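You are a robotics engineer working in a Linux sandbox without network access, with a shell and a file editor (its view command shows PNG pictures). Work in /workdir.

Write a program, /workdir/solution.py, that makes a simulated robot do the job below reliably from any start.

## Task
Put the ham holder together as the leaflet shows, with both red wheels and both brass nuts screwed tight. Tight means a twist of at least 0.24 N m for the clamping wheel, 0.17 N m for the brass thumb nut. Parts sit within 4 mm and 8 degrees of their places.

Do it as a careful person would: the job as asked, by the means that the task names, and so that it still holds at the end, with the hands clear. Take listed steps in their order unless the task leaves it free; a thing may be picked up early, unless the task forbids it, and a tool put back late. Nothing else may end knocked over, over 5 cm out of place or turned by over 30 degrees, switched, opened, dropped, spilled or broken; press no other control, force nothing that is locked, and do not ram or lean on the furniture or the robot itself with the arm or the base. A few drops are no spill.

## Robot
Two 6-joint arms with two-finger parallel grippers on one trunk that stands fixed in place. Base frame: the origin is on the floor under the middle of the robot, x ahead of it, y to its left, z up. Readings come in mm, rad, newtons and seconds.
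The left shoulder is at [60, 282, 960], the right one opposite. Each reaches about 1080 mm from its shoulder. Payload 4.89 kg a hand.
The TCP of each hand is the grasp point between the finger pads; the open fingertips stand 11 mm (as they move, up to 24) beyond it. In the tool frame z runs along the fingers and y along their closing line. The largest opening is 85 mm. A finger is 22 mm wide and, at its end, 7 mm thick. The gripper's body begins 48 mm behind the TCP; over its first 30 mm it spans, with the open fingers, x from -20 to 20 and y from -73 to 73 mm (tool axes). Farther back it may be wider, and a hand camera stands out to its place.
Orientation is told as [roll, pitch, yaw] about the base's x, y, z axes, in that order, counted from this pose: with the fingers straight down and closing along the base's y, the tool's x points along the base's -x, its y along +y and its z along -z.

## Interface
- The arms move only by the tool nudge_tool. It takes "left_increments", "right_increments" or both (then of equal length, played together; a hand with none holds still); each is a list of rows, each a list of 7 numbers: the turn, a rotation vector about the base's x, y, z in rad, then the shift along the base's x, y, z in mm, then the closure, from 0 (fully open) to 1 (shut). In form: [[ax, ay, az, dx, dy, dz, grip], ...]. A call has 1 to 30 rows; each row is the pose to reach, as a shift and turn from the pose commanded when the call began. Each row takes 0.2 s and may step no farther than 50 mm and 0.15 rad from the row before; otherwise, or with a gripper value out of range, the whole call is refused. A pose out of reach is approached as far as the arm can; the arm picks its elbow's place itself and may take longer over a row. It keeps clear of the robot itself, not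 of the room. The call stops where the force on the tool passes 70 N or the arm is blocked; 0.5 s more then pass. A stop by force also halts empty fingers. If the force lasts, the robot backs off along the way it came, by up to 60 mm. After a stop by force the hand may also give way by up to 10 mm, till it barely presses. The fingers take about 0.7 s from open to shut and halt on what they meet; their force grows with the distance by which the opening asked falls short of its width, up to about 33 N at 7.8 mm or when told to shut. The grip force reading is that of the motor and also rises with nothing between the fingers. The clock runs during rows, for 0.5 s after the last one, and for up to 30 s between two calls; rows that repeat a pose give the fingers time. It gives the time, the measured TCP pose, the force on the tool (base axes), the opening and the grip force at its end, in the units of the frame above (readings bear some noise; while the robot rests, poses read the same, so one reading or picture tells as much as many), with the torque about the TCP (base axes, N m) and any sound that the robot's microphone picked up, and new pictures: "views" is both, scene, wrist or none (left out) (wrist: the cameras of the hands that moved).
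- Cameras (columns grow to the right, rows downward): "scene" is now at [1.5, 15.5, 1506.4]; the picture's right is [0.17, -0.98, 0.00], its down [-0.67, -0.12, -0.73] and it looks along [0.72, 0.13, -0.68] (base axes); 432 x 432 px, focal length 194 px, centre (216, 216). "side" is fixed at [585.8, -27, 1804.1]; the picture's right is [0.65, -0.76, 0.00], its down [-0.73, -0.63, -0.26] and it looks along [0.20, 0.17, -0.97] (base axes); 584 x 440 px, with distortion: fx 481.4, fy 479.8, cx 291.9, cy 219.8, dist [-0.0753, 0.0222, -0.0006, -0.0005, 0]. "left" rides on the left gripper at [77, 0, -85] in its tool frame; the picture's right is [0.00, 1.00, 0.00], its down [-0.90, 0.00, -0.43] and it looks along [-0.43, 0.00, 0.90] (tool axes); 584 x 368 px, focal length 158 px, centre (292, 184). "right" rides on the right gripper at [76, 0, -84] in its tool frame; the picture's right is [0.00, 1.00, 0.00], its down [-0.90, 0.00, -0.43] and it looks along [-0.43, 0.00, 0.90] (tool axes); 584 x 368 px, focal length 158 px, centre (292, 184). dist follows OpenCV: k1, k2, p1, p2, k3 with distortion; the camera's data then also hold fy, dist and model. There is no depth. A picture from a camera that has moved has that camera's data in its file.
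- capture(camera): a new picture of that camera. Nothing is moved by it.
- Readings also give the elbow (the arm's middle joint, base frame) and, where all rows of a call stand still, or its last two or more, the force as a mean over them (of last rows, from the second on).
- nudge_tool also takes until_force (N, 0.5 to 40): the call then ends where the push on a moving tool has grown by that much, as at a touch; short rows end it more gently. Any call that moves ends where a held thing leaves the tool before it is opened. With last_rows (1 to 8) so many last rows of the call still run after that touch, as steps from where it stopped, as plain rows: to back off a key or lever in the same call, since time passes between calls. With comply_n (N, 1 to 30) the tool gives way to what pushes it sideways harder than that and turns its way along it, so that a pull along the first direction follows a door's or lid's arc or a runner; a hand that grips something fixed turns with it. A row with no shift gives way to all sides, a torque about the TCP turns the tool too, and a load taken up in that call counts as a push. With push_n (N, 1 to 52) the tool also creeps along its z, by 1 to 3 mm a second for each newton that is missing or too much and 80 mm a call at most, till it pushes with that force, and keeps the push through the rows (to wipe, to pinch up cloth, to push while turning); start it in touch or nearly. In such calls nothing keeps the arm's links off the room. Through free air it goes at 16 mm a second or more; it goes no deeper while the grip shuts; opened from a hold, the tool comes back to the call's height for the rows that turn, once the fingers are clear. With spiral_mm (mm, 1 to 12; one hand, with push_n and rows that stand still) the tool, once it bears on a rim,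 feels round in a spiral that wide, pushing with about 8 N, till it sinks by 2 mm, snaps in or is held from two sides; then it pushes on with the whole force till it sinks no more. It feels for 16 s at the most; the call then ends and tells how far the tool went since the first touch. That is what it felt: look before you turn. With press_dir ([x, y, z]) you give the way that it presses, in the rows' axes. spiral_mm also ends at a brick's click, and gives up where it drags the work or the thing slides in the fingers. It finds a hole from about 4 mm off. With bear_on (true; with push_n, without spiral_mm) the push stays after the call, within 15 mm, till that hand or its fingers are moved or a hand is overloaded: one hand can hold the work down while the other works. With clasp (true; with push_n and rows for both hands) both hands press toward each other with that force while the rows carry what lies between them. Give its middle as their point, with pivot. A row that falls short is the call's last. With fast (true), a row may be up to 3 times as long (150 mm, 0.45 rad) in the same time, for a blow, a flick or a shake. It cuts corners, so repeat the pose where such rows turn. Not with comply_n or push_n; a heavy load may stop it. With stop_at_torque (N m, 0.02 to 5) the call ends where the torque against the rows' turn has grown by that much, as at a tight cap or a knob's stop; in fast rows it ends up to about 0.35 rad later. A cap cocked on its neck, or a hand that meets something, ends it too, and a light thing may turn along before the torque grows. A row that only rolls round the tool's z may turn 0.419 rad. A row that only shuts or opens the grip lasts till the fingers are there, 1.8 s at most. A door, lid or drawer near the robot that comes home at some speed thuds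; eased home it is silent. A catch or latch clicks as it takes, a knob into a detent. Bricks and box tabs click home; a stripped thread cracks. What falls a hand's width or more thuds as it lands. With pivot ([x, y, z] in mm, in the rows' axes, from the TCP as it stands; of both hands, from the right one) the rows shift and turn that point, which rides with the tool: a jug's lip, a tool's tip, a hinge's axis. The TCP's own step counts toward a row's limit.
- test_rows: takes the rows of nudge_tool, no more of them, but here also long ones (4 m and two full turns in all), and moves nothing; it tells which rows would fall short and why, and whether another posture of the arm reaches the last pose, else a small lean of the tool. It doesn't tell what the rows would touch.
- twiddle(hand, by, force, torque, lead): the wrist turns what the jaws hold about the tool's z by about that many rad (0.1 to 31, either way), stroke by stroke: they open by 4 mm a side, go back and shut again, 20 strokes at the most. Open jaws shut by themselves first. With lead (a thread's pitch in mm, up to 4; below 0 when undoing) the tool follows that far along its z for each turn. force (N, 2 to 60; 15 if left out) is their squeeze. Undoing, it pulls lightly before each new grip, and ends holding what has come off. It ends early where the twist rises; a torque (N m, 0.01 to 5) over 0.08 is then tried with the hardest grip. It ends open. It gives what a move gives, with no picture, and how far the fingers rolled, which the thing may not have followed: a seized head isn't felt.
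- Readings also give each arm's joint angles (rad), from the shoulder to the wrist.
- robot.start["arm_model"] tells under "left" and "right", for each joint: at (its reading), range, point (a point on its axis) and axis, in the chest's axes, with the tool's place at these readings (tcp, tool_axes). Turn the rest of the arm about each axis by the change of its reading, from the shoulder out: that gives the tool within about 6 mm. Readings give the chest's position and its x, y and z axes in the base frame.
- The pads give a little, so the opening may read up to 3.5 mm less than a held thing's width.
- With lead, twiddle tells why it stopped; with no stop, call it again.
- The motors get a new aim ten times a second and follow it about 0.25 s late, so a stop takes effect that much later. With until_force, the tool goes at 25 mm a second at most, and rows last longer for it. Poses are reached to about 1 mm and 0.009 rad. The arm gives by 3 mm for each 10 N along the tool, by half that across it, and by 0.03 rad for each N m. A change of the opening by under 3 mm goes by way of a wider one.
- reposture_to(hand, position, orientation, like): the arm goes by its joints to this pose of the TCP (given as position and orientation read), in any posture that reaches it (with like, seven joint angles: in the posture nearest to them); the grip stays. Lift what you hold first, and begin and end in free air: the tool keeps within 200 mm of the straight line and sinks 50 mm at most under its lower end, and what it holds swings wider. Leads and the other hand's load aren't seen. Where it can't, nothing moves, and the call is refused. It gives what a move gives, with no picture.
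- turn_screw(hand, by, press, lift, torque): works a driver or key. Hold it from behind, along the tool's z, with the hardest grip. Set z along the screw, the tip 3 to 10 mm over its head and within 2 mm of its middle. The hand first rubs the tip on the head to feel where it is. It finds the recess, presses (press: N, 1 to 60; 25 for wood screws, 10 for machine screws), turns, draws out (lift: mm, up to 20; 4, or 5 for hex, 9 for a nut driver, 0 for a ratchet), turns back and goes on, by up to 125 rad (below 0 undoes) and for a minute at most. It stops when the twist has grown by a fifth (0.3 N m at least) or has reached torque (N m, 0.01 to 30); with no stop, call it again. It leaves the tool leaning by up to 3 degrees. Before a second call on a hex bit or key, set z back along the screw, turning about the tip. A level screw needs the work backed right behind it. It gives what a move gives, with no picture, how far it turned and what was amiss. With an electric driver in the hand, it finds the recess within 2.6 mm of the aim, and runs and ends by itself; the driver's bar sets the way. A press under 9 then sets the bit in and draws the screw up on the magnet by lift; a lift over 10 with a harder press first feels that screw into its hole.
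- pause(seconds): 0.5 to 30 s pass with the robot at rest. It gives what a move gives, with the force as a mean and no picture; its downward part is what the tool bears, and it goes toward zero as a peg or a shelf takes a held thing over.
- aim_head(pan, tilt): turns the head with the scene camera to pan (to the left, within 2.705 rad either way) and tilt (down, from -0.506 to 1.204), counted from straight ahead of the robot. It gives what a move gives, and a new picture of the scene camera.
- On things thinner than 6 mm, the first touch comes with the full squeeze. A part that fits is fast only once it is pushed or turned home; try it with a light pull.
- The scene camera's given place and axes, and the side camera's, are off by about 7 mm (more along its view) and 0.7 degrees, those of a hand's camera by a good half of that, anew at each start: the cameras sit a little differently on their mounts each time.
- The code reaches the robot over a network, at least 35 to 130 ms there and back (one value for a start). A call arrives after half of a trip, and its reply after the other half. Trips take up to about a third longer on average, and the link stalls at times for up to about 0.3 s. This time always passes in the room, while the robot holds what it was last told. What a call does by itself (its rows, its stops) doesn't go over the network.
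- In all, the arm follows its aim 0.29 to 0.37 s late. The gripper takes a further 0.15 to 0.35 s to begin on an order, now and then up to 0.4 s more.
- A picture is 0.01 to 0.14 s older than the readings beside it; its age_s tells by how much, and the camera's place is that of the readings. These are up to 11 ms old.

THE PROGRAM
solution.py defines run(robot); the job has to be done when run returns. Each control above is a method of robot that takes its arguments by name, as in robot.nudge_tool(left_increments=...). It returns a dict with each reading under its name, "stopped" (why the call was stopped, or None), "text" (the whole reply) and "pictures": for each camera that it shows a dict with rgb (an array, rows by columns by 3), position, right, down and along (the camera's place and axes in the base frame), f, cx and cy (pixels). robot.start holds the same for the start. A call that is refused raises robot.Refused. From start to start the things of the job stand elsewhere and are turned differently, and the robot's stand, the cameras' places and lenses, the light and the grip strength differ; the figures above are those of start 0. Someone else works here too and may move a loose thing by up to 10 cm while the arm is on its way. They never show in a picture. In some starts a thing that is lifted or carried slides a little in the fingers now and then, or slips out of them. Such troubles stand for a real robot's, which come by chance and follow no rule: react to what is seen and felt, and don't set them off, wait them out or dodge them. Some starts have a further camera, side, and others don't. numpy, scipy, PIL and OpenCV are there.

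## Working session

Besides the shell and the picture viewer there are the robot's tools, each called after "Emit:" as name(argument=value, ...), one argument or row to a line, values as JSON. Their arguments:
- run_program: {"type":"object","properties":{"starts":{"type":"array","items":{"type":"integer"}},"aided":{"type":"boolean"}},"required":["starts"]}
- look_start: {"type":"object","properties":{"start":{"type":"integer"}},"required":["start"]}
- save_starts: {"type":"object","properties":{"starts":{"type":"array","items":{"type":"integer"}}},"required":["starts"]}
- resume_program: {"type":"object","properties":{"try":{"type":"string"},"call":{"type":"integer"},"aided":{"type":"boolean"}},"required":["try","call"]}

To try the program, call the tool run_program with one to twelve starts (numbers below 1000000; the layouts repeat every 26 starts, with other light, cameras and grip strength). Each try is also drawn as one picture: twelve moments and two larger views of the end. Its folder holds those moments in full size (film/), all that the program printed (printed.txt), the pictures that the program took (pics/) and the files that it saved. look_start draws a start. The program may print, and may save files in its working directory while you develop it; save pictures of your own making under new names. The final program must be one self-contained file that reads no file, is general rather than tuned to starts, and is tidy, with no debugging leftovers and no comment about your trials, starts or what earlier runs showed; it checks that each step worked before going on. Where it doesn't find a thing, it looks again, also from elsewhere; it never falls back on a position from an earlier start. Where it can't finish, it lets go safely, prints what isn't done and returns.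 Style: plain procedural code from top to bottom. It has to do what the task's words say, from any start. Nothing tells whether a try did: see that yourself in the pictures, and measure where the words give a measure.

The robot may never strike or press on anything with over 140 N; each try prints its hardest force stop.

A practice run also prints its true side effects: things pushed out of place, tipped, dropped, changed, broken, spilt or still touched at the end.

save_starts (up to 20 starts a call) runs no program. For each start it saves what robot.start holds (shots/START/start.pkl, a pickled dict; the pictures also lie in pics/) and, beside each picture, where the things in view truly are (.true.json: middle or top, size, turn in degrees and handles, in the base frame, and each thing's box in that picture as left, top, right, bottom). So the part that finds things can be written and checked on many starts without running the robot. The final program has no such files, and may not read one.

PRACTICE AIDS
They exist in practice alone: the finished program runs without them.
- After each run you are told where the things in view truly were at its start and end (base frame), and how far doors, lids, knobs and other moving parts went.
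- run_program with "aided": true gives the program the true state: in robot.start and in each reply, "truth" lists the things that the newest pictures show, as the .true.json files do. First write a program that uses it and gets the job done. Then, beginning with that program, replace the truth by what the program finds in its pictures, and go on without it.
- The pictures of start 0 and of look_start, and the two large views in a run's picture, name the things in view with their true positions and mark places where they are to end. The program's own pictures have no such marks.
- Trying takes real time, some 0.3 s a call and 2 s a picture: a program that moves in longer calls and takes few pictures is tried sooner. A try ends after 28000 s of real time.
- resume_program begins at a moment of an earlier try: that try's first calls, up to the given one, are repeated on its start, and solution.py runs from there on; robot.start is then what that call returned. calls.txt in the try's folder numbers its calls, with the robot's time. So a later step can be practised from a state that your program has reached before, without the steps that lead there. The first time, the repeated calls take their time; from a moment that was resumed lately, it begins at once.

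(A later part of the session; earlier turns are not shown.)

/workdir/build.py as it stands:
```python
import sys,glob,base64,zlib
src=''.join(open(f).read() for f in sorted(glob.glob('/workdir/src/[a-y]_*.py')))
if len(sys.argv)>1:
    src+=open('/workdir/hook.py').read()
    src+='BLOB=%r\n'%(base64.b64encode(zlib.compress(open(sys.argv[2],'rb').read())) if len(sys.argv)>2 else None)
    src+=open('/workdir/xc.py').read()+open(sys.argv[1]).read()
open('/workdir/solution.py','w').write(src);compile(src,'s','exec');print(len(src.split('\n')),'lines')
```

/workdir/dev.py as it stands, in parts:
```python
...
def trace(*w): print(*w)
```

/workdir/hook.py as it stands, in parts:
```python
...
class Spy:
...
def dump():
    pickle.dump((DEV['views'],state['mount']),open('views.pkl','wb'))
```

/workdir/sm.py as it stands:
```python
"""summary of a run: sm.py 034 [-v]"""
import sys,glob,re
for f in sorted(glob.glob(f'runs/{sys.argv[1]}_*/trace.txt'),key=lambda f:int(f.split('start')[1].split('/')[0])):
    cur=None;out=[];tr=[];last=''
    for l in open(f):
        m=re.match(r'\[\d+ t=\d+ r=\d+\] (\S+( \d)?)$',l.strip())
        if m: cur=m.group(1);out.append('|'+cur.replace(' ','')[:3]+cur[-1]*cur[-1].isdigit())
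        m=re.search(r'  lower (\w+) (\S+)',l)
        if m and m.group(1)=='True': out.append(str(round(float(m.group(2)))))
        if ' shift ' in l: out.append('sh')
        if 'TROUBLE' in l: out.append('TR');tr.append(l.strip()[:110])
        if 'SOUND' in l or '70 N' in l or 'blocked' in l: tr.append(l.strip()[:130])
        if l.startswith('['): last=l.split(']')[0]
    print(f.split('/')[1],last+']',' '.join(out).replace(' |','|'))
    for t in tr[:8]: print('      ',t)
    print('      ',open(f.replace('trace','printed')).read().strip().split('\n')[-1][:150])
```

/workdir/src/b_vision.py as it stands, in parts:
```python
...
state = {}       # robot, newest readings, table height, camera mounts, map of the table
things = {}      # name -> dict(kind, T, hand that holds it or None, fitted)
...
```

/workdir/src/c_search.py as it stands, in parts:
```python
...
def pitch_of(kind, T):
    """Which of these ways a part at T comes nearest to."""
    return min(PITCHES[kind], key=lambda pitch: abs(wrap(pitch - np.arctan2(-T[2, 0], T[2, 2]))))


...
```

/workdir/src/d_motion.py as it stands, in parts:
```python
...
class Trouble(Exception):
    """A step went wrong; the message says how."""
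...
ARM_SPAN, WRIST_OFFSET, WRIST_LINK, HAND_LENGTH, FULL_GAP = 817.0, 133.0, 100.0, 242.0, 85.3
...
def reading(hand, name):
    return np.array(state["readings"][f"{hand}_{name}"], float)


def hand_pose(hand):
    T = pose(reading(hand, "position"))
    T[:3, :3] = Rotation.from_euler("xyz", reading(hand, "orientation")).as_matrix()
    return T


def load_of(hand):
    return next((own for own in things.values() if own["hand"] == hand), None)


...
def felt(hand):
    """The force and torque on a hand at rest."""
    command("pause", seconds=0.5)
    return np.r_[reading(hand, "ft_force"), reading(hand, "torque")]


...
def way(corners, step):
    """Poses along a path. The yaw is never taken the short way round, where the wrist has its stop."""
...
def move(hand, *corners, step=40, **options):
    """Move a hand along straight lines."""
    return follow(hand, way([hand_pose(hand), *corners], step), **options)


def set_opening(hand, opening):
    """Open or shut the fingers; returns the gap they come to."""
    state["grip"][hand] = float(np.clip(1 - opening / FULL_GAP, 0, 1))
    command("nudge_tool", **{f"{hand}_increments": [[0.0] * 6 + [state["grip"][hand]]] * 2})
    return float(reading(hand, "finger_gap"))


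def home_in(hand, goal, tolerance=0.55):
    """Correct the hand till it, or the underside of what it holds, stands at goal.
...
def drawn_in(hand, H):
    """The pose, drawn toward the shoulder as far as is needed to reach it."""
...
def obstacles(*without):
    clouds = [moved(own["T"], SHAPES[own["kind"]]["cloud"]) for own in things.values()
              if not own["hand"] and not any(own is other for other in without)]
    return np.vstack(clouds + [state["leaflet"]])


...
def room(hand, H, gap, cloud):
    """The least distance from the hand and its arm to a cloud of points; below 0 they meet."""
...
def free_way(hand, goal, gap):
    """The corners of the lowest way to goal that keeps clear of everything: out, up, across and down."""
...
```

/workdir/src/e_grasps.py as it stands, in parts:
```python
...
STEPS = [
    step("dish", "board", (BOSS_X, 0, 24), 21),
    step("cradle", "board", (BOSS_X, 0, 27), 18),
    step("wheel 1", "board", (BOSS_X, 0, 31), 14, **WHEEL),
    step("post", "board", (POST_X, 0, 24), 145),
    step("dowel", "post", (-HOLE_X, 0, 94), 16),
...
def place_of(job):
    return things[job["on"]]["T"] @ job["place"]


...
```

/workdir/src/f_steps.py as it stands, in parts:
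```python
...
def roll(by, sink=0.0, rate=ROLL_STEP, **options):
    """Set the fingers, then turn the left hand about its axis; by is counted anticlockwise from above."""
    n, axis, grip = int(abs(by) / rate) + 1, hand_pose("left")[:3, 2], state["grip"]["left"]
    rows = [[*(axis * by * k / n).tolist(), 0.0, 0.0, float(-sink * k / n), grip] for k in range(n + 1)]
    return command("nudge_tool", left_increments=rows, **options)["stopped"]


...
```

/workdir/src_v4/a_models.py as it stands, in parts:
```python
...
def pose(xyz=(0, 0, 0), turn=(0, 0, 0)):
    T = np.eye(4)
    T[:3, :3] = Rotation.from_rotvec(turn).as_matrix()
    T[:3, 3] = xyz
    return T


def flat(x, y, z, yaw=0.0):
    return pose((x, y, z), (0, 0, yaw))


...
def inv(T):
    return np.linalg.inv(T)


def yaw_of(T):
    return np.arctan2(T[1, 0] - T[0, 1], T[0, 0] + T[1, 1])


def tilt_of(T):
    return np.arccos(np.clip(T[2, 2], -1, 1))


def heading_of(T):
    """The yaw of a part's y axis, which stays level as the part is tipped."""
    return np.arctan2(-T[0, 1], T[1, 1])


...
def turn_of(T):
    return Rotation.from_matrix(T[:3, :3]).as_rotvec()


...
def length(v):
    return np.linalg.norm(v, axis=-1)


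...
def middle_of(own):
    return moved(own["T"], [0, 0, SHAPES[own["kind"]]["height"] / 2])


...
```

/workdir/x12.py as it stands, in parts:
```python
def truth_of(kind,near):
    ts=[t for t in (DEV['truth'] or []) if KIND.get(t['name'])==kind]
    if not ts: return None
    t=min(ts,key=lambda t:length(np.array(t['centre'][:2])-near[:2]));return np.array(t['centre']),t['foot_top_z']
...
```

View /workdir/v/a.png

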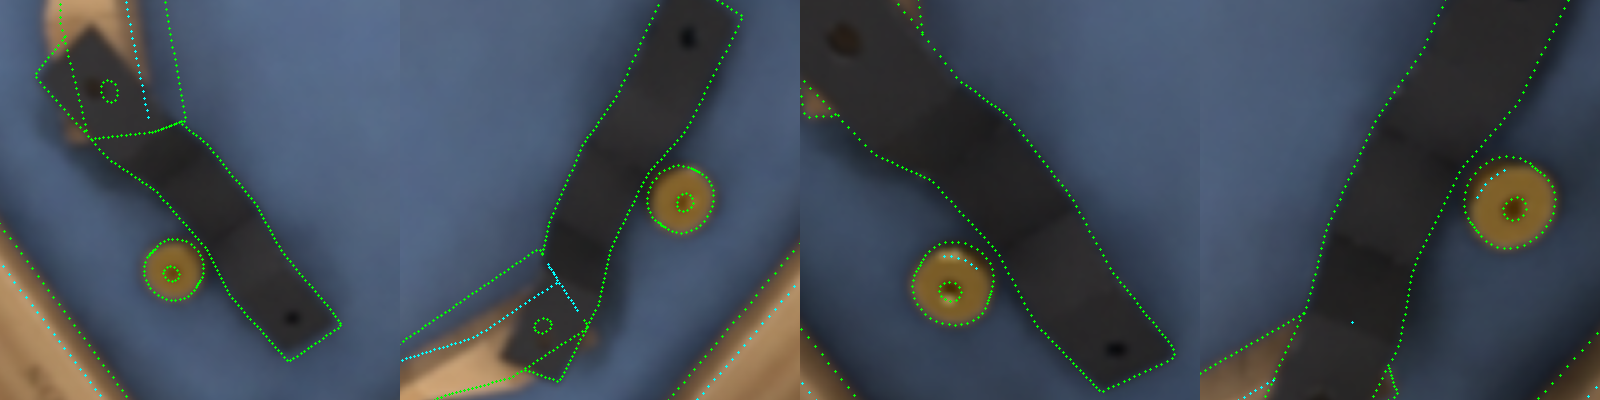

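Emit:
run_program(
  starts=[26,27,28,29,30,31,32,33,34,35,36,37],
)

```text
start 26: the program ran to its end; ended at 961 s after 526 calls; force stops 0; side effects: none; picture: runs/037_start26/film.png
truly, at the start (base frame, mm): ham holder board middle [881.0, 204.0, 824.0], turned -94.0 degrees; fat dish middle [890.0, 521.0, 748.0], turned -98.0 degrees; ham cradle middle [718.0, 510.0, 763.0], turned -73.0 degrees; wooden post middle [943.0, -137.0, 795.0], turned -91.0 degrees; dowel middle [751.0, 284.0, 760.0], turned -101.0 degrees; cross arm middle [776.0, -176.0, 772.0], turned -56.0 degrees; hoof saddle middle [766.0, -50.0, 753.0], turned -87.0 degrees; clamp bar middle [709.0, 61.0, 750.0], turned 34.0 degrees; clamping wheel middle [685.0, 340.0, 750.0], turned -66.0 degrees; brass thumb nut middle [660.0, 232.0, 748.0], turned -105.0 degrees; clamping wheel middle [746.0, 342.0, 750.0], turned -97.0 degrees; brass thumb nut middle [703.0, 170.0, 748.0], turned -91.0 degrees; dowel holder middle [751.0, 284.0, 750.0], turned -101.0 degrees
truly, at the end (base frame, mm): ham holder board middle [860.0, 560.0, 824.0], turned -88.0 degrees; fat dish middle [857.0, 676.0, 772.0], turned -95.0 degrees; ham cradle middle [856.0, 676.0, 790.0], turned -88.0 degrees; wooden post middle [864.0, 420.0, 819.0], turned -88.0 degrees; dowel middle [863.0, 445.0, 874.0], turned -87.0 degrees; cross arm middle [863.0, 431.0, 906.0], turned -88.0 degrees; hoof saddle middle [861.0, 471.0, 907.0], turned -88.0 degrees; clamp bar middle [862.0, 470.0, 930.0], turned 92.0 degrees; clamping wheel middle [864.0, 395.0, 904.0], turned -101.0 degrees; brass thumb nut middle [922.0, 473.0, 933.0], turned -135.0 degrees; clamping wheel middle [857.0,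 675.0, 781.0], turned -167.0 degrees; brass thumb nut middle [802.0, 469.0, 933.0], turned -126.0 degrees; dowel holder middle [751.0, 284.0, 750.0], turned -101.0 degrees
The ham holder is put together.
TWIST [0.6, 0.38, 0.28, 0.23]

start 27: the program ran to its end; ended at 1237 s after 727 calls; force stops 0; side effects: none; picture: runs/037_start27/film.png
truly, at the start (base frame, mm): ham holder board middle [876.0, 238.0, 824.0], turned -90.0 degrees; fat dish middle [963.0, 543.0, 748.0], turned -114.0 degrees; ham cradle middle [712.0, 498.0, 763.0], turned -90.0 degrees; wooden post middle [1001.0, -135.0, 795.0], turned -110.0 degrees; dowel middle [753.0, 332.0, 760.0], turned -106.0 degrees; cross arm middle [844.0, -145.0, 772.0], turned -107.0 degrees; hoof saddle middle [717.0, -30.0, 753.0], turned -89.0 degrees; clamp bar middle [744.0, 92.0, 750.0], turned 16.0 degrees; clamping wheel middle [679.0, 271.0, 750.0], turned -61.0 degrees; brass thumb nut middle [663.0, 188.0, 748.0], turned -65.0 degrees; clamping wheel middle [692.0, 343.0, 750.0], turned -92.0 degrees; brass thumb nut middle [713.0, 213.0, 748.0], turned -73.0 degrees; dowel holder middle [753.0, 332.0, 750.0], turned -106.0 degrees
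truly, at the end (base frame, mm): ham holder board middle [848.0, 589.0, 824.0], turned -85.0 degrees; fat dish middle [838.0, 704.0, 772.0], turned -110.0 degrees; ham cradle middle [837.0, 704.0, 790.0], turned -84.0 degrees; wooden post middle [860.0, 449.0, 819.0], turned -85.0 degrees; dowel middle [858.0, 475.0, 874.0], turned -114.0 degrees; cross arm middle [859.0, 460.0, 906.0], turned -85.0 degrees; hoof saddle middle [856.0, 500.0, 907.0], turned -85.0 degrees; clamp bar middle [856.0, 499.0, 930.0], turned 95.0 degrees; clamping wheel middle [838.0, 703.0, 781.0], turned -74.0 degrees; brass thumb nut middle [796.0, 495.0, 933.0], turned -82.0 degrees; clamping wheel middle [862.0, 424.0, 904.0], turned -96.0 degrees; brass thumb nut middle [916.0, 505.0, 933.0], turned -90.0 degrees; dowel holder middle [753.0, 332.0, 750.0], turned -106.0 degrees
The ham holder is put together.
TWIST [0.42, 0.37, 0.21, 0.2]

start 28: the program ran to its end; ended at 1084 s after 592 calls; force stops 0; side effects: none; picture: runs/037_start28/film.png
truly, at the start (base frame, mm): ham holder board middle [895.0, 200.0, 824.0], turned -84.0 degrees; fat dish middle [952.0, 575.0, 748.0], turned -65.0 degrees; ham cradle middle [708.0, 526.0, 763.0], turned -111.0 degrees; wooden post middle [1012.0, -91.0, 795.0], turned -109.0 degrees; dowel middle [745.0, 303.0, 760.0], turned -85.0 degrees; cross arm middle [769.0, -157.0, 772.0], turned -94.0 degrees; hoof saddle middle [793.0, -51.0, 753.0], turned -100.0 degrees; clamp bar middle [734.0, 119.0, 750.0], turned 28.0 degrees; clamping wheel middle [665.0, 411.0, 750.0], turned -110.0 degrees; brass thumb nut middle [681.0, 253.0, 748.0], turned -108.0 degrees; clamping wheel middle [679.0, 333.0, 750.0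], turned -104.0 degrees; brass thumb nut middle [737.0, 234.0, 748.0], turned -68.0 degrees; dowel holder middle [745.0, 303.0, 750.0], turned -85.0 degrees
truly, at the end (base frame, mm): ham holder board middle [848.0, 500.0, 824.0], turned -78.0 degrees; fat dish middle [824.0, 613.0, 772.0], turned -55.0 degrees; ham cradle middle [824.0, 613.0, 790.0], turned -78.0 degrees; wooden post middle [877.0, 364.0, 819.0], turned -78.0 degrees; dowel middle [872.0, 388.0, 874.0], turned -78.0 degrees; cross arm middle [875.0, 374.0, 906.0], turned -78.0 degrees; hoof saddle middle [866.0, 413.0, 907.0], turned -77.0 degrees; clamp bar middle [866.0, 413.0, 930.0], turned 102.0 degrees; clamping wheel middle [882.0, 339.0, 904.0], turned -119.0 degrees; brass thumb nut middle [925.0, 425.0, 933.0], turned -148.0 degrees; clamping wheel middle [824.0, 613.0, 781.0], turned -157.0 degrees; brass thumb nut middle [808.0, 400.0, 933.0], turned -95.0 degrees; dowel holder middle [745.0, 303.0, 750.0], turned -85.0 degrees
cradle: it has slipped out of the fingers
The ham holder is put together.
TWIST [0.51, 0.36, 0.24, 0.29]

start 29: the program ran to its end; ended at 1166 s after 696 calls; force stops 0; side effects: none; picture: runs/037_start29/film.png
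truly, at the start (base frame, mm): ham holder board middle [862.0, 198.0, 824.0], turned -90.0 degrees; fat dish middle [981.0, 577.0, 748.0], turned -117.0 degrees; ham cradle middle [713.0, 517.0, 763.0], turned -108.0 degrees; wooden post middle [967.0, -140.0, 795.0], turned -95.0 degrees; dowel middle [665.0, 321.0, 760.0], turned -99.0 degrees; cross arm middle [845.0, -137.0, 772.0], turned -93.0 degrees; hoof saddle middle [806.0, -37.0, 753.0], turned -89.0 degrees; clamp bar middle [678.0, 116.0, 750.0], turned -22.0 degrees; clamping wheel middle [681.0, 400.0, 750.0], turned -104.0 degrees; brass thumb nut middle [655.0, 234.0, 748.0], turned -78.0 degrees; clamping wheel middle [747.0, 298.0, 750.0], turned -101.0 degrees; brass thumb nut middle [709.0, 238.0, 748.0], turned -98.0 degrees; dowel holder middle [665.0, 321.0, 750.0], turned -99.0 degrees
truly, at the end (base frame, mm): ham holder board middle [852.0, 389.0, 824.0], turned -87.0 degrees; fat dish middle [846.0, 504.0, 772.0], turned -112.0 degrees; ham cradle middle [845.0, 504.0, 790.0], turned -87.0 degrees; wooden post middle [859.0, 249.0, 819.0], turned -87.0 degrees; dowel middle [857.0, 274.0, 874.0], turned -86.0 degrees; cross arm middle [858.0, 259.0, 906.0], turned -87.0 degrees; hoof saddle middle [856.0, 298.0, 907.0], turned -87.0 degrees; clamp bar middle [856.0, 298.0, 930.0], turned -87.0 degrees; clamping wheel middle [846.0, 503.0, 781.0], turned -169.0 degrees; brass thumb nut middle [796.0, 296.0, 933.0], turned -117.0 degrees; clamping wheel middle [860.0, 224.0, 904.0], turned -118.0 degrees; brass thumb nut middle [916.0, 301.0, 933.0], turned -124.0 degrees; dowel holder middle [665.0, 321.0, 750.0], turned -99.0 degrees
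cradle: it is not where it was
The ham holder is put together.
TWIST [0.42, 0.36, 0.23, 0.25]

start 30: the program ran to its end; ended at 1111 s after 650 calls; force stops 0; side effects: none; picture: runs/037_start30/film.png
truly, at the start (base frame, mm): ham holder board middle [912.0, 241.0, 824.0], turned -91.0 degrees; fat dish middle [939.0, 563.0, 748.0], turned -95.0 degrees; ham cradle middle [734.0, 482.0, 763.0], turned -69.0 degrees; wooden post middle [981.0, -76.0, 795.0], turned -61.0 degrees; dowel middle [662.0, 317.0, 760.0], turned -95.0 degrees; cross arm middle [728.0, -161.0, 772.0], turned -113.0 degrees; hoof saddle middle [706.0, -8.0, 753.0], turned -78.0 degrees; clamp bar middle [704.0, 109.0, 750.0], turned 31.0 degrees; clamping wheel middle [751.0, 314.0, 750.0], turned -100.0 degrees; brass thumb nut middle [669.0, 235.0, 748.0], turned -104.0 degrees; clamping wheel middle [696.0, 393.0, 750.0], turned -108.0 degrees; brass thumb nut middle [768.0, 239.0, 748.0], turned -70.0 degrees; dowel holder middle [662.0, 317.0, 750.0], turned -95.0 degrees
truly, at the end (base frame, mm): ham holder board middle [852.0, 521.0, 824.0], turned -79.0 degrees; fat dish middle [828.0, 634.0, 772.0], turned -83.0 degrees; ham cradle middle [829.0, 635.0, 790.0], turned -79.0 degrees; wooden post middle [880.0, 384.0, 819.0], turned -79.0 degrees; dowel middle [875.0, 409.0, 874.0], turned -108.0 degrees; cross arm middle [877.0, 394.0, 906.0], turned -79.0 degrees; hoof saddle middle [870.0, 433.0, 907.0], turned -79.0 degrees; clamp bar middle [870.0, 432.0, 930.0], turned 102.0 degrees; clamping wheel middle [829.0, 634.0, 781.0], turned -159.0 degrees; brass thumb nut middle [928.0, 444.0, 933.0], turned -136.0 degrees; clamping wheel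 middle [885.0, 360.0, 904.0], turned -142.0 degrees; brass thumb nut middle [811.0, 421.0, 933.0], turned -98.0 degrees; dowel holder middle [662.0, 317.0, 750.0], turned -95.0 degrees
The ham holder is put together.
TWIST [0.4, 0.35, 0.21, 0.21]

start 31: the program ran to its end; ended at 1090 s after 610 calls; force stops 0; side effects: none; picture: runs/037_start31/film.png
truly, at the start (base frame, mm): ham holder board middle [915.0, 210.0, 824.0], turned -78.0 degrees; fat dish middle [906.0, 515.0, 748.0], turned -82.0 degrees; ham cradle middle [710.0, 487.0, 763.0], turned -114.0 degrees; wooden post middle [987.0, -122.0, 795.0], turned -105.0 degrees; dowel middle [669.0, 324.0, 760.0], turned -78.0 degrees; cross arm middle [806.0, -150.0, 772.0], turned -86.0 degrees; hoof saddle middle [752.0, -48.0, 753.0], turned -93.0 degrees; clamp bar middle [712.0, 129.0, 750.0], turned -22.0 degrees; clamping wheel middle [675.0, 395.0, 750.0], turned -97.0 degrees; brass thumb nut middle [675.0, 243.0, 748.0], turned -68.0 degrees; clamping wheel middle [759.0, 394.0, 750.0], turned -86.0 degrees; brass thumb nut middle [760.0, 287.0, 748.0], turned -103.0 degrees; dowel holder middle [669.0, 324.0, 750.0], turned -78.0 degrees
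truly, at the end (base frame, mm): ham holder board middle [846.0, 512.0, 824.0], turned -76.0 degrees; fat dish middle [819.0, 623.0, 772.0], turned -68.0 degrees; ham cradle middle [818.0, 624.0, 790.0], turned -76.0 degrees; wooden post middle [878.0, 376.0, 819.0], turned -76.0 degrees; dowel middle [873.0, 400.0, 874.0], turned -76.0 degrees; cross arm middle [876.0, 385.0, 906.0], turned -77.0 degrees; hoof saddle middle [866.0, 424.0, 907.0], turned -76.0 degrees; clamp bar middle [866.0, 424.0, 930.0], turned -77.0 degrees; clamping wheel middle [819.0, 624.0, 781.0], turned -157.0 degrees; brass thumb nut middle [925.0, 438.0, 933.0], turned -92.0 degrees; clamping wheel middle [884.0, 352.0, 904.0], turned -117.0 degrees; brass thumb nut middle [808.0, 410.0, 933.0], turned -135.0 degrees; dowel holder middle [669.0, 324.0, 750.0], turned -78.0 degrees
wheel 1: it is not where it was
The ham holder is put together.
TWIST [0.52, 0.37, 0.31, 0.25]

start 32: the program ran to its end; ended at 1105 s after 616 calls; force stops 0; side effects: none; picture: runs/037_start32/film.png
truly, at the start (base frame, mm): ham holder board middle [893.0, 226.0, 824.0], turned -85.0 degrees; fat dish middle [954.0, 583.0, 748.0], turned -69.0 degrees; ham cradle middle [742.0, 550.0, 763.0], turned -95.0 degrees; wooden post middle [932.0, -162.0, 795.0], turned -87.0 degrees; dowel middle [753.0, 260.0, 760.0], turned -108.0 degrees; cross arm middle [735.0, -164.0, 772.0], turned -66.0 degrees; hoof saddle middle [745.0, -34.0, 753.0], turned -89.0 degrees; clamp bar middle [704.0, 80.0, 750.0], turned -6.0 degrees; clamping wheel middle [756.0, 334.0, 750.0], turned -92.0 degrees; brass thumb nut middle [645.0, 235.0, 748.0], turned -72.0 degrees; clamping wheel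 middle [652.0, 317.0, 750.0], turned -95.0 degrees; brass thumb nut middle [735.0, 187.0, 748.0], turned -68.0 degrees; dowel holder middle [753.0, 260.0, 750.0], turned -108.0 degrees
truly, at the end (base frame, mm): ham holder board middle [846.0, 575.0, 824.0], turned -81.0 degrees; fat dish middle [827.0, 689.0, 772.0], turned -62.0 degrees; ham cradle middle [827.0, 689.0, 790.0], turned -81.0 degrees; wooden post middle [868.0, 437.0, 819.0], turned -81.0 degrees; dowel middle [864.0, 462.0, 874.0], turned -111.0 degrees; cross arm middle [867.0, 448.0, 906.0], turned -81.0 degrees; hoof saddle middle [860.0, 486.0, 907.0], turned -81.0 degrees; clamp bar middle [860.0, 486.0, 930.0], turned -81.0 degrees; clamping wheel middle [828.0, 688.0, 781.0], turned -160.0 degrees; brass thumb nut middle [920.0, 496.0, 933.0], turned -106.0 degrees; clamping wheel middle [872.0, 412.0, 904.0], turned -120.0 degrees; brass thumb nut middle [801.0, 477.0, 933.0], turned -90.0 degrees; dowel holder middle [753.0, 260.0, 750.0], turned -108.0 degrees
dish: it has slipped out of the fingers
The ham holder is put together.
TWIST [0.41, 0.36, 0.23, 0.23]

start 33: the program ran to its end; ended at 935 s after 512 calls; force stops 0; side effects: none; picture: runs/037_start33/film.png
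truly, at the start (base frame, mm): ham holder board middle [912.0, 174.0, 824.0], turned -89.0 degrees; fat dish middle [916.0, 480.0, 748.0], turned -103.0 degrees; ham cradle middle [728.0, 495.0, 763.0], turned -102.0 degrees; wooden post middle [963.0, -153.0, 795.0], turned -63.0 degrees; dowel middle [661.0, 256.0, 760.0], turned -108.0 degrees; cross arm middle [769.0, -132.0, 772.0], turned -87.0 degrees; hoof saddle middle [712.0, -10.0, 753.0], turned -77.0 degrees; clamp bar middle [695.0, 131.0, 750.0], turned 33.0 degrees; clamping wheel middle [656.0, 341.0, 750.0], turned -108.0 degrees; brass thumb nut middle [775.0, 306.0, 748.0], turned -80.0 degrees; clamping wheel middle [718.0, 395.0, 750.0], turned -101.0 degrees; brass thumb nut middle [789.0, 237.0, 748.0], turned -70.0 degrees; dowel holder middle [661.0, 256.0, 750.0], turned -108.0 degrees
truly, at the end (base frame, mm): ham holder board middle [850.0, 576.0, 824.0], turned -84.0 degrees; fat dish middle [836.0, 690.0, 772.0], turned -97.0 degrees; ham cradle middle [836.0, 691.0, 790.0], turned -83.0 degrees; wooden post middle [865.0, 437.0, 819.0], turned -84.0 degrees; dowel middle [862.0, 462.0, 874.0], turned -114.0 degrees; cross arm middle [864.0, 447.0, 906.0], turned -84.0 degrees; hoof saddle middle [860.0, 487.0, 907.0], turned -84.0 degrees; clamp bar middle [860.0, 487.0, 930.0], turned 96.0 degrees; clamping wheel middle [837.0, 690.0, 781.0], turned -163.0 degrees; brass thumb nut middle [919.0, 493.0, 933.0], turned -113.0 degrees; clamping wheel middle [868.0, 412.0, 904.0], turned -132.0 degrees; brass thumb nut middle [800.0, 480.0, 933.0], turned -106.0 degrees; dowel holder middle [661.0, 256.0, 750.0], turned -108.0 degrees
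The ham holder is put together.
TWIST [0.52, 0.38, 0.25, 0.27]

start 34: the program ran to its end; ended at 1127 s after 631 calls; force stops 0; side effects: none; picture: runs/037_start34/film.png
truly, at the start (base frame, mm): ham holder board middle [931.0, 228.0, 824.0], turned -96.0 degrees; fat dish middle [910.0, 575.0, 748.0], turned -69.0 degrees; ham cradle middle [704.0, 447.0, 763.0], turned -88.0 degrees; wooden post middle [1031.0, -116.0, 795.0], turned -124.0 degrees; dowel middle [744.0, 244.0, 760.0], turned -115.0 degrees; cross arm middle [839.0, -211.0, 772.0], turned -80.0 degrees; hoof saddle middle [856.0, -33.0, 753.0], turned -105.0 degrees; clamp bar middle [764.0, 110.0, 750.0], turned 22.0 degrees; clamping wheel middle [658.0, 362.0, 750.0], turned -112.0 degrees; brass thumb nut middle [673.0, 114.0, 748.0], turned -76.0 degrees; clamping wheel middle [657.0, 299.0, 750.0], turned -89.0 degrees; brass thumb nut middle [788.0, 337.0, 748.0], turned -79.0 degrees; dowel holder middle [744.0, 244.0, 750.0], turned -115.0 degrees
truly, at the end (base frame, mm): ham holder board middle [834.0, 595.0, 824.0], turned -76.0 degrees; fat dish middle [807.0, 708.0, 772.0], turned -55.0 degrees; ham cradle middle [807.0, 707.0, 790.0], turned -76.0 degrees; wooden post middle [867.0, 459.0, 819.0], turned -76.0 degrees; dowel middle [862.0, 483.0, 874.0], turned -106.0 degrees; cross arm middle [865.0, 469.0, 906.0], turned -76.0 degrees; hoof saddle middle [856.0, 507.0, 907.0], turned -77.0 degrees; clamp bar middle [856.0, 507.0, 930.0], turned 104.0 degrees; clamping wheel middle [807.0, 707.0, 781.0], turned -157.0 degrees; brass thumb nut middle [914.0, 521.0, 933.0], turned -121.0 degrees; clamping wheel middle [873.0, 435.0,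 904.0], turned -100.0 degrees; brass thumb nut middle [798.0, 493.0, 933.0], turned 160.0 degrees; dowel holder middle [743.0, 243.0, 750.0], turned -115.0 degrees
wheel 2: it is not where it was
The ham holder is put together.
TWIST [0.49, 0.37, 0.26, 0.23]

start 35: the program ran to its end; ended at 1260 s after 693 calls; force stops 0; side effects: none; picture: runs/037_start35/film.png
truly, at the start (base frame, mm): ham holder board middle [862.0, 192.0, 824.0], turned -91.0 degrees; fat dish middle [967.0, 547.0, 748.0], turned -103.0 degrees; ham cradle middle [725.0, 462.0, 763.0], turned -103.0 degrees; wooden post middle [1062.0, -80.0, 795.0], turned -82.0 degrees; dowel middle [707.0, 331.0, 760.0], turned -78.0 degrees; cross arm middle [818.0, -160.0, 772.0], turned -124.0 degrees; hoof saddle middle [740.0, -40.0, 753.0], turned -90.0 degrees; clamp bar middle [686.0, 91.0, 750.0], turned -3.0 degrees; clamping wheel middle [678.0, 388.0, 750.0], turned -92.0 degrees; brass thumb nut middle [646.0, 301.0, 748.0], turned -101.0 degrees; clamping wheel middle [750.0, 390.0, 750.0], turned -90.0 degrees; brass thumb nut middle [697.0, 232.0, 748.0], turned -110.0 degrees; dowel holder middle [707.0, 331.0, 750.0], turned -78.0 degrees
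truly, at the end (base frame, mm): ham holder board middle [863.0, 419.0, 824.0], turned -90.0 degrees; fat dish middle [862.0, 533.0, 772.0], turned -101.0 degrees; ham cradle middle [862.0, 533.0, 790.0], turned -90.0 degrees; wooden post middle [864.0, 279.0, 819.0], turned -90.0 degrees; dowel middle [864.0, 303.0, 874.0], turned -85.0 degrees; cross arm middle [864.0, 288.0, 906.0], turned -90.0 degrees; hoof saddle middle [865.0, 328.0, 907.0], turned -90.0 degrees; clamp bar middle [863.0, 328.0, 930.0], turned -90.0 degrees; clamping wheel middle [863.0, 534.0, 781.0], turned -79.0 degrees; brass thumb nut middle [804.0, 328.0, 933.0], turned -122.0 degrees; clamping wheel middle [864.0, 254.0, 904.0], turned -129.0 degrees; brass thumb nut middle [924.0, 328.0, 933.0], turned -135.0 degrees; dowel holder middle [707.0, 331.0, 750.0], turned -78.0 degrees
wheel 2: it is not where it was
The ham holder is put together.
TWIST [0.4, 0.34, 0.21, 0.23]

start 36: the program ran to its end; ended at 1028 s after 588 calls; force stops 0; side effects: none; picture: runs/037_start36/film.png
truly, at the start (base frame, mm): ham holder board middle [875.0, 196.0, 824.0], turned -95.0 degrees; fat dish middle [1000.0, 518.0, 748.0], turned -118.0 degrees; ham cradle middle [744.0, 525.0, 763.0], turned -121.0 degrees; wooden post middle [972.0, -129.0, 795.0], turned -100.0 degrees; dowel middle [693.0, 324.0, 760.0], turned -76.0 degrees; cross arm middle [827.0, -159.0, 772.0], turned -116.0 degrees; hoof saddle middle [741.0, -47.0, 753.0], turned -90.0 degrees; clamp bar middle [691.0, 114.0, 750.0], turned 19.0 degrees; clamping wheel middle [688.0, 432.0, 750.0], turned -98.0 degrees; brass thumb nut middle [700.0, 237.0, 748.0], turned -65.0 degrees; clamping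 wheel middle [741.0, 406.0, 750.0], turned -93.0 degrees; brass thumb nut middle [750.0, 221.0, 748.0], turned -90.0 degrees; dowel holder middle [693.0, 324.0, 750.0], turned -76.0 degrees
truly, at the end (base frame, mm): ham holder board middle [862.0, 441.0, 824.0], turned -91.0 degrees; fat dish middle [864.0, 557.0, 772.0], turned -118.0 degrees; ham cradle middle [863.0, 557.0, 790.0], turned -91.0 degrees; wooden post middle [860.0, 302.0, 819.0], turned -91.0 degrees; dowel middle [860.0, 327.0, 874.0], turned -91.0 degrees; cross arm middle [860.0, 312.0, 906.0], turned -91.0 degrees; hoof saddle middle [861.0, 352.0, 907.0], turned -91.0 degrees; clamp bar middle [860.0, 351.0, 930.0], turned 90.0 degrees; clamping wheel middle [860.0, 276.0, 904.0], turned -111.0 degrees; brass thumb nut middle [921.0, 350.0, 933.0], turned -94.0 degrees; clamping wheel middle [864.0, 556.0, 781.0], turned -172.0 degrees; brass thumb nut middle [801.0, 352.0, 933.0], turned -131.0 degrees; dowel holder middle [693.0, 324.0, 750.0], turned -76.0 degrees
The ham holder is put together.
TWIST [0.67, 0.37, 0.28, 0.25]

start 37: the program ran to its end; ended at 1151 s after 628 calls; force stops 0; side effects: none; picture: runs/037_start37/film.png
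truly, at the start (base frame, mm): ham holder board middle [909.0, 241.0, 824.0], turned -92.0 degrees; fat dish middle [965.0, 542.0, 748.0], turned -97.0 degrees; ham cradle middle [715.0, 497.0, 763.0], turned -66.0 degrees; wooden post middle [943.0, -41.0, 795.0], turned -104.0 degrees; dowel middle [756.0, 323.0, 760.0], turned -64.0 degrees; cross arm middle [770.0, -166.0, 772.0], turned -105.0 degrees; hoof saddle middle [814.0, -38.0, 753.0], turned -101.0 degrees; clamp bar middle [777.0, 91.0, 750.0], turned 6.0 degrees; clamping wheel middle [690.0, 349.0, 750.0], turned -86.0 degrees; brass thumb nut middle [719.0, 113.0, 748.0], turned -126.0 degrees; clamping wheel middle [788.0, 403.0, 750.0], turned -82.0 degrees; brass thumb nut middle [709.0, 213.0, 748.0], turned -66.0 degrees; dowel holder middle [756.0, 323.0, 750.0], turned -64.0 degrees
truly, at the end (base frame, mm): ham holder board middle [822.0, 614.0, 824.0], turned -65.0 degrees; fat dish middle [772.0, 719.0, 772.0], turned -69.0 degrees; ham cradle middle [772.0, 719.0, 790.0], turned -65.0 degrees; wooden post middle [881.0, 488.0, 819.0], turned -65.0 degrees; dowel middle [870.0, 510.0, 874.0], turned -64.0 degrees; cross arm middle [877.0, 497.0, 906.0], turned -65.0 degrees; hoof saddle middle [859.0, 532.0, 907.0], turned -65.0 degrees; clamp bar middle [861.0, 533.0, 930.0], turned 115.0 degrees; clamping wheel middle [773.0, 719.0, 781.0], turned -144.0 degrees; brass thumb nut middle [806.0, 507.0, 933.0], turned -156.0 degrees; clamping wheel middle [892.0, 465.0, 904.0], turned -90.0 degrees; brass thumb nut middle [914.0, 558.0, 933.0], turned -81.0 degrees; dowel holder middle [756.0, 323.0, 750.0], turned -64.0 degrees
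cradle: it is not where it was
post: it has slipped out of the fingers
post: its holes lie the other way round
The ham holder is put together.
TWIST [0.54, 0.39, 0.24, 0.24]
```

```bash
cd /workdir && python3 sm.py 037
```

```text
037_start26 [524 t=955 r=2471] |dis 0|cra 2 0|whe1 8|pos sh 0|dow 0|arm sh 20 0|whe2 8|sad 0|bar 17 0|nut1 6|nut2 6
       TWIST [0.6, 0.38, 0.28, 0.23]
037_start27 [725 t=1231 r=3408] |dis|cra 0|whe1 8|pos sh 130 130 0|dow 0|arm sh|whe2 7|sad 0|bar 0|nut1 6|nut2 6
       TWIST [0.42, 0.37, 0.21, 0.2]
037_start28 [590 t=1078 r=2809] |dis 0|cra TR|cra sh sh 0|whe1 8|pos sh 0|dow 16 1|arm sh 34|whe2 7|sad 43 0|bar 0|nut1 6|nut2 6
       [58 t=107 r=225] TROUBLE cradle: it has slipped out of the fingers
       TWIST [0.51, 0.36, 0.24, 0.29]
037_start29 [694 t=1160 r=3179] |dis 2 -1|cra TR|cra 0|whe1 9 8|pos sh 130 130 130 0|dow 15 0|arm sh|whe2 sh 8|sad 15 0|bar 18 15 16 0|nut1 6|nut2 6
       [58 t=105 r=216] TROUBLE cradle: it is not where it was
       TWIST [0.42, 0.36, 0.23, 0.25]
037_start30 [648 t=1105 r=3007] |dis|cra 0|whe1 9 8|pos sh 0|dow 15 0|arm 0|whe2 7|sad 0|bar -1|nut1 12 6|nut2 11 6
       TWIST [0.4, 0.35, 0.21, 0.21]
037_start31 [608 t=1084 r=2894] |dis 0|cra 0|whe1 TR|whe1 8|pos sh 130 130 130 0|dow 0|arm sh 31 0|whe2 sh 8|sad 0|bar 0|nut1 10 6|nut2 6
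       [88 t=158 r=387] TROUBLE wheel 1: it is not where it was
       TWIST [0.52, 0.37, 0.31, 0.25]
037_start32 [614 t=1099 r=2930] |dis TR|dis -1|cra 0|whe1 8|pos sh 144 145 145 130 0|dow 0|arm 20 20 20 20 20 20 20 0|whe2 7|sad 0|bar 0|nut1 6|nut2 6
       [43 t=81 r=172] TROUBLE dish: it has slipped out of the fingers
       TWIST [0.41, 0.36, 0.23, 0.23]
037_start33 [510 t=930 r=2424] |dis 0|cra 0|whe1 8|pos sh 130 130 131 0|dow 0|arm 20 0|whe2 13 8|sad 0|bar 17 16 0|nut1 6|nut2 6
       TWIST [0.52, 0.38, 0.25, 0.27]
037_start34 [629 t=1122 r=3025] |dis -2|cra 0|whe1 13 14 8|pos sh 0|dow 0|arm sh|whe2 TR|whe2 13 14 7|sad 36 0|bar 0|nut1 12 12 12 8 6|nut2 6
       [272 t=508 r=1165] TROUBLE wheel 2: it is not where it was
       TWIST [0.49, 0.37, 0.26, 0.23]
037_start35 [691 t=1254 r=3146] |dis -1|cra 2 0|whe1 8|pos sh sh sh 130 130 130 130 130 130 0|dow 14 0|arm sh 20 0|whe2 TR|whe2 7|sad 43 19 10 0|bar -1|nut1 6|nut2 11 6
       [329 t=633 r=1348] TROUBLE wheel 2: it is not where it was
       TWIST [0.4, 0.34, 0.21, 0.23]
037_start36 [586 t=1022 r=2737] |dis 1|cra 0|whe1 8|pos sh 130 0|dow 0|arm sh 0|whe2 13 11 7|sad 35 0|bar 1|nut1 12 6|nut2 6
       TWIST [0.67, 0.37, 0.28, 0.25]
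037_start37 [626 t=1146 r=2894] |dis -1|cra TR|cra 0|whe1 8|pos sh TR|pos sh TR|pos sh 0|dow 15 0|arm sh|whe2 7|sad 0|bar 0|nut1 6|nut2 6
       [54 t=94 r=188] TROUBLE cradle: it is not where it was
       [175 t=358 r=870] TROUBLE post: it has slipped out of the fingers
       [189 t=386 r=918] TROUBLE post: its holes lie the other way round
       TWIST [0.54, 0.39, 0.24, 0.24]
```

View /workdir/runs/037_start37/film.png

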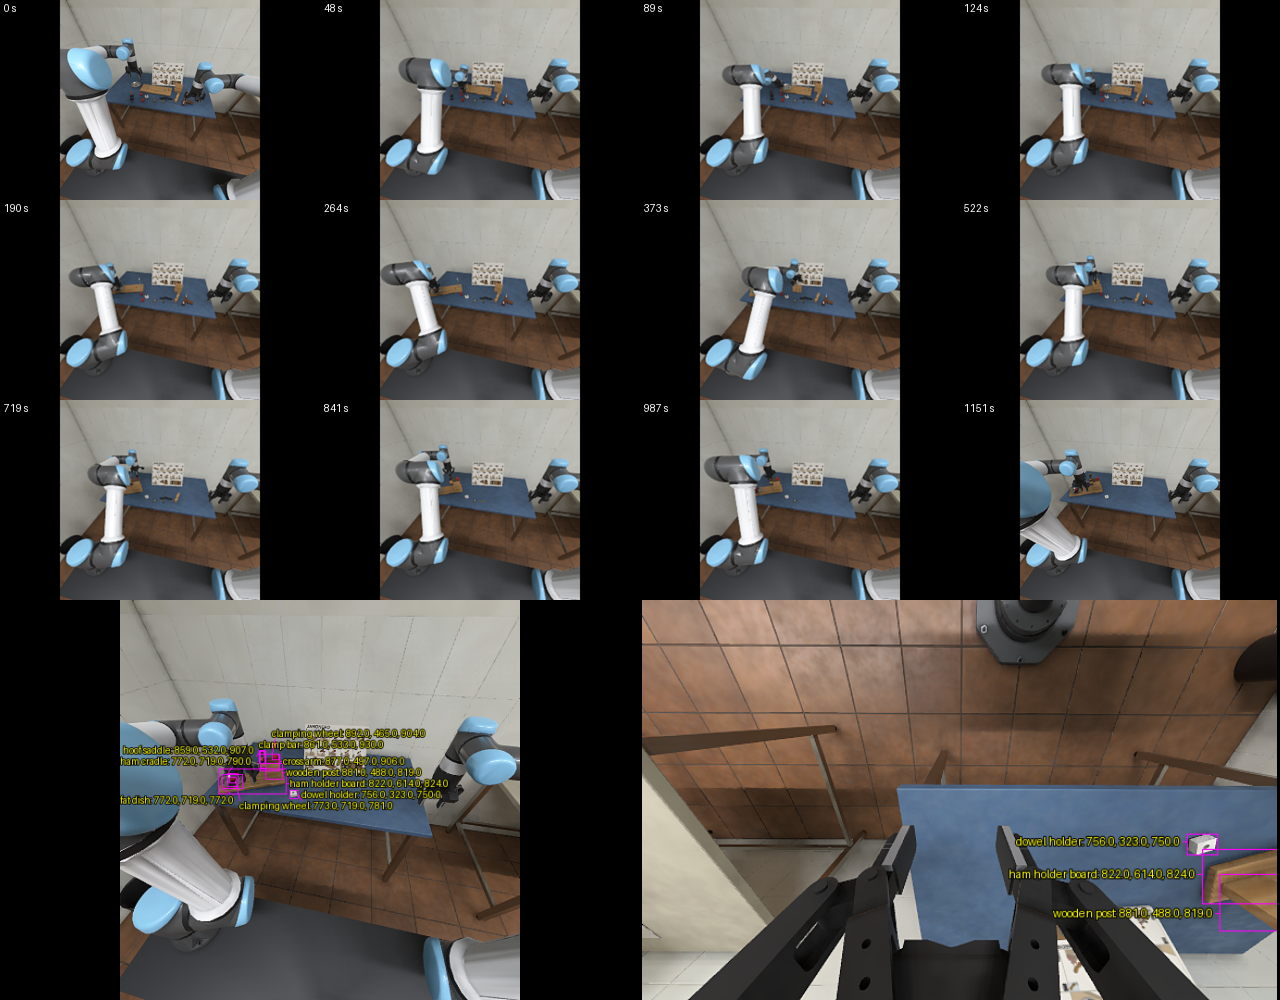

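```bash
cd /workdir && cp -r src src_v5 && cat > x13.py <<'EOF'
plain_run=run;real_travel=travel;real_find=find_again
RNG={}
def travel(hand,goal,opening=None):
    own=load_of(hand);rng=RNG['r']
    if own and not own.get('dropped') and not pitch_of(own['kind'],own['taken_at']) and length((own['T']-own['taken_at'])[:3,3])<3 and rng.random()<(0.3 if own['kind'] in('post','dowel') else 0.55):
        own['dropped']=True
        corners=free_way(hand,goal,float(reading(hand,'finger_gap')));here=hand_pose(hand)
        poses=[drawn_in(hand,H) for H in way([here,*corners],30)][:rng.integers(5,13)]
        a=rng.uniform(0,7);t=rng.choice([0,.15,.3]);n=len(poses)
        for k in range(1,4):
            if n>4: poses[n-4+k]=poses[n-4+k]@pose(turn=(t*k/3*np.cos(a),t*k/3*np.sin(a),0))
        g=1-(own['gap']+14)/FULL_GAP
        rows=[[*turn_of(T@inv(here)).tolist(),*(T-here)[:3,3].tolist(),1.0 if k<n-2 else g] for k,T in enumerate(poses)]
        try: rep=state['robot'].nudge_tool(**{hand+'_increments':rows})
        except state['robot'].Refused: return real_travel(hand,goal,opening)
        state['readings'].update(rep);state['grip'][hand]=g;set_opening(hand,own['gap']+14)
        T=hand_pose(hand)@own['in_hand'];trace('INDUCED',own['kind'],T[:3,3].round(),t)
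        own.update(hand=None,astray=True,T=flat(*T[:2,3],state['table'],heading_of(T)))
        raise Trouble('induced drop')
    return real_travel(hand,goal,opening)
def find_again(own,needed=True):
    try: real_find(own,needed)
    finally: trace('FOUND',own['kind'],own['astray'],round(np.degrees(tilt_of(own['T']))),middle_of(own).round(),truth_of(own['kind'],middle_of(own)))
def undo_test():
    for job in STEPS[::-1]:
        own=things[job['name']]
        if not job['pitch'] or not own['fitted']: continue
        g=own['grasp'];cloud=obstacles(own)
        H=max((flat(*place_of(job)[:3,3],y)@flat(0,0,g['hold'][2,3]) for y in np.arange(-1.5,1.6,.3)),key=lambda H:min(room('left',H,g['opening'],cloud),8)-abs(yaw_of(H)))
        travel('left',H@g['back'],g['opening']);move('left',H,step=8,until_force=5);home_in('left',H,.7);set_opening('left',0)
        tw=[felt('left')[5]]
        for k in range(14):
            roll(0.03);tw.append(np.mean([felt('left')[5] for _ in range(2)]))
        trace('UNDO',job['name'],own['twist'],np.array(tw))
        set_opening('left',g['opening']);move('left',drawn_in('left',hand_pose('left')@g['back']),step=15)
def run(robot):
    RNG['r']=np.random.default_rng(int(abs(robot.start['left_ft_force'][0]*1000+robot.start['left_position'][0]*10))+SEED)
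    try:
        plain_run(Spy(robot));undo_test()
    except Exception as e:
        import traceback;traceback.print_exc(file=TRACE);print('FAILED',repr(e))
    finally: dump();TRACE.flush()
SEED=0
EOF
python3 build.py x13.py; grep -A14 "twist" runs/037_start27/trace.txt | grep twist | tail -32 | cut -c1-100
```

```text
1995 lines
[678 t=1176 r=3225]   twist [0.18] 0.2 -0.7 24.3
[679 t=1177 r=3229]   twist [0.14] 0.2 -0.73 24.3
[680 t=1178 r=3233]   twist [0.11] 0.2 -0.76 24.3
[681 t=1179 r=3236]   twist [0.08] 0.2 -0.8 24.3
[682 t=1180 r=3240]   twist [0.09] 0.2 -0.82 24.3
[683 t=1181 r=3244]   twist [0.07] 0.2 -0.86 24.3
[684 t=1182 r=3248]   twist [0.06] 0.2 -0.88 24.0
[685 t=1184 r=3252]   twist [0.] 0.2 -0.91 24.0
[686 t=1185 r=3256]   twist [0.07] 0.2 -0.95 24.0
[687 t=1186 r=3260]   twist [0.14] 0.2 -0.97 23.4
[689 t=1188 r=3268]   twist [0.18 0.12] 0.2 -1.0 23.4
[692 t=1192 r=3281]   twist [0.24 0.19 0.11] 0.2 -1.03 24.0
[695 t=1195 r=3292]   twist [0.23 0.15 0.11] 0.2 -1.06 24.0
[696 t=1196 r=3297]   twist [0.15] 0.2 -1.09 24.0
[699 t=1200 r=3307]   twist [0.2  0.16 0.12] 0.2 -1.12 24.4
[700 t=1201 r=3311]   twist [0.16] 0.2 -1.15 24.4
[701 t=1202 r=3315]   twist [0.15] 0.2 -1.18 24.4
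[702 t=1203 r=3319]   twist [0.17] 0.2 -1.21 24.4
[703 t=1204 r=3322]   twist [0.13] 0.2 -1.24 24.4
[704 t=1205 r=3326]   twist [0.12] 0.2 -1.27 24.4
[705 t=1208 r=3332]   twist [0.11] 0.19 -1.3 24.4
[706 t=1209 r=3336]   twist [0.16] 0.19 -1.33 24.4
[707 t=1210 r=3340]   twist [0.15] 0.19 -1.36 24.4
[708 t=1211 r=3343]   twist [0.09] 0.19 -1.39 24.4
[709 t=1212 r=3347]   twist [0.09] 0.19 -1.43 24.4
[710 t=1213 r=3351]   twist [0.04] 0.19 -1.45 23.9
[711 t=1214 r=3355]   twist [0.08] 0.19 -1.49 23.9
[712 t=1216 r=3359]   twist [0.11] 0.19 -1.51 23.9
[713 t=1217 r=3364]   twist [0.16] 0.19 -1.54 23.6
[715 t=1219 r=3373]   twist [0.2  0.13] 0.19 -1.57 23.6
[718 t=1222 r=3386]   twist [0.24 0.18 0.12] 0.19 -1.61 24.0
[721 t=1226 r=3399]   twist [0.29 0.21 0.11] 0.19 -1.63 24.0
```

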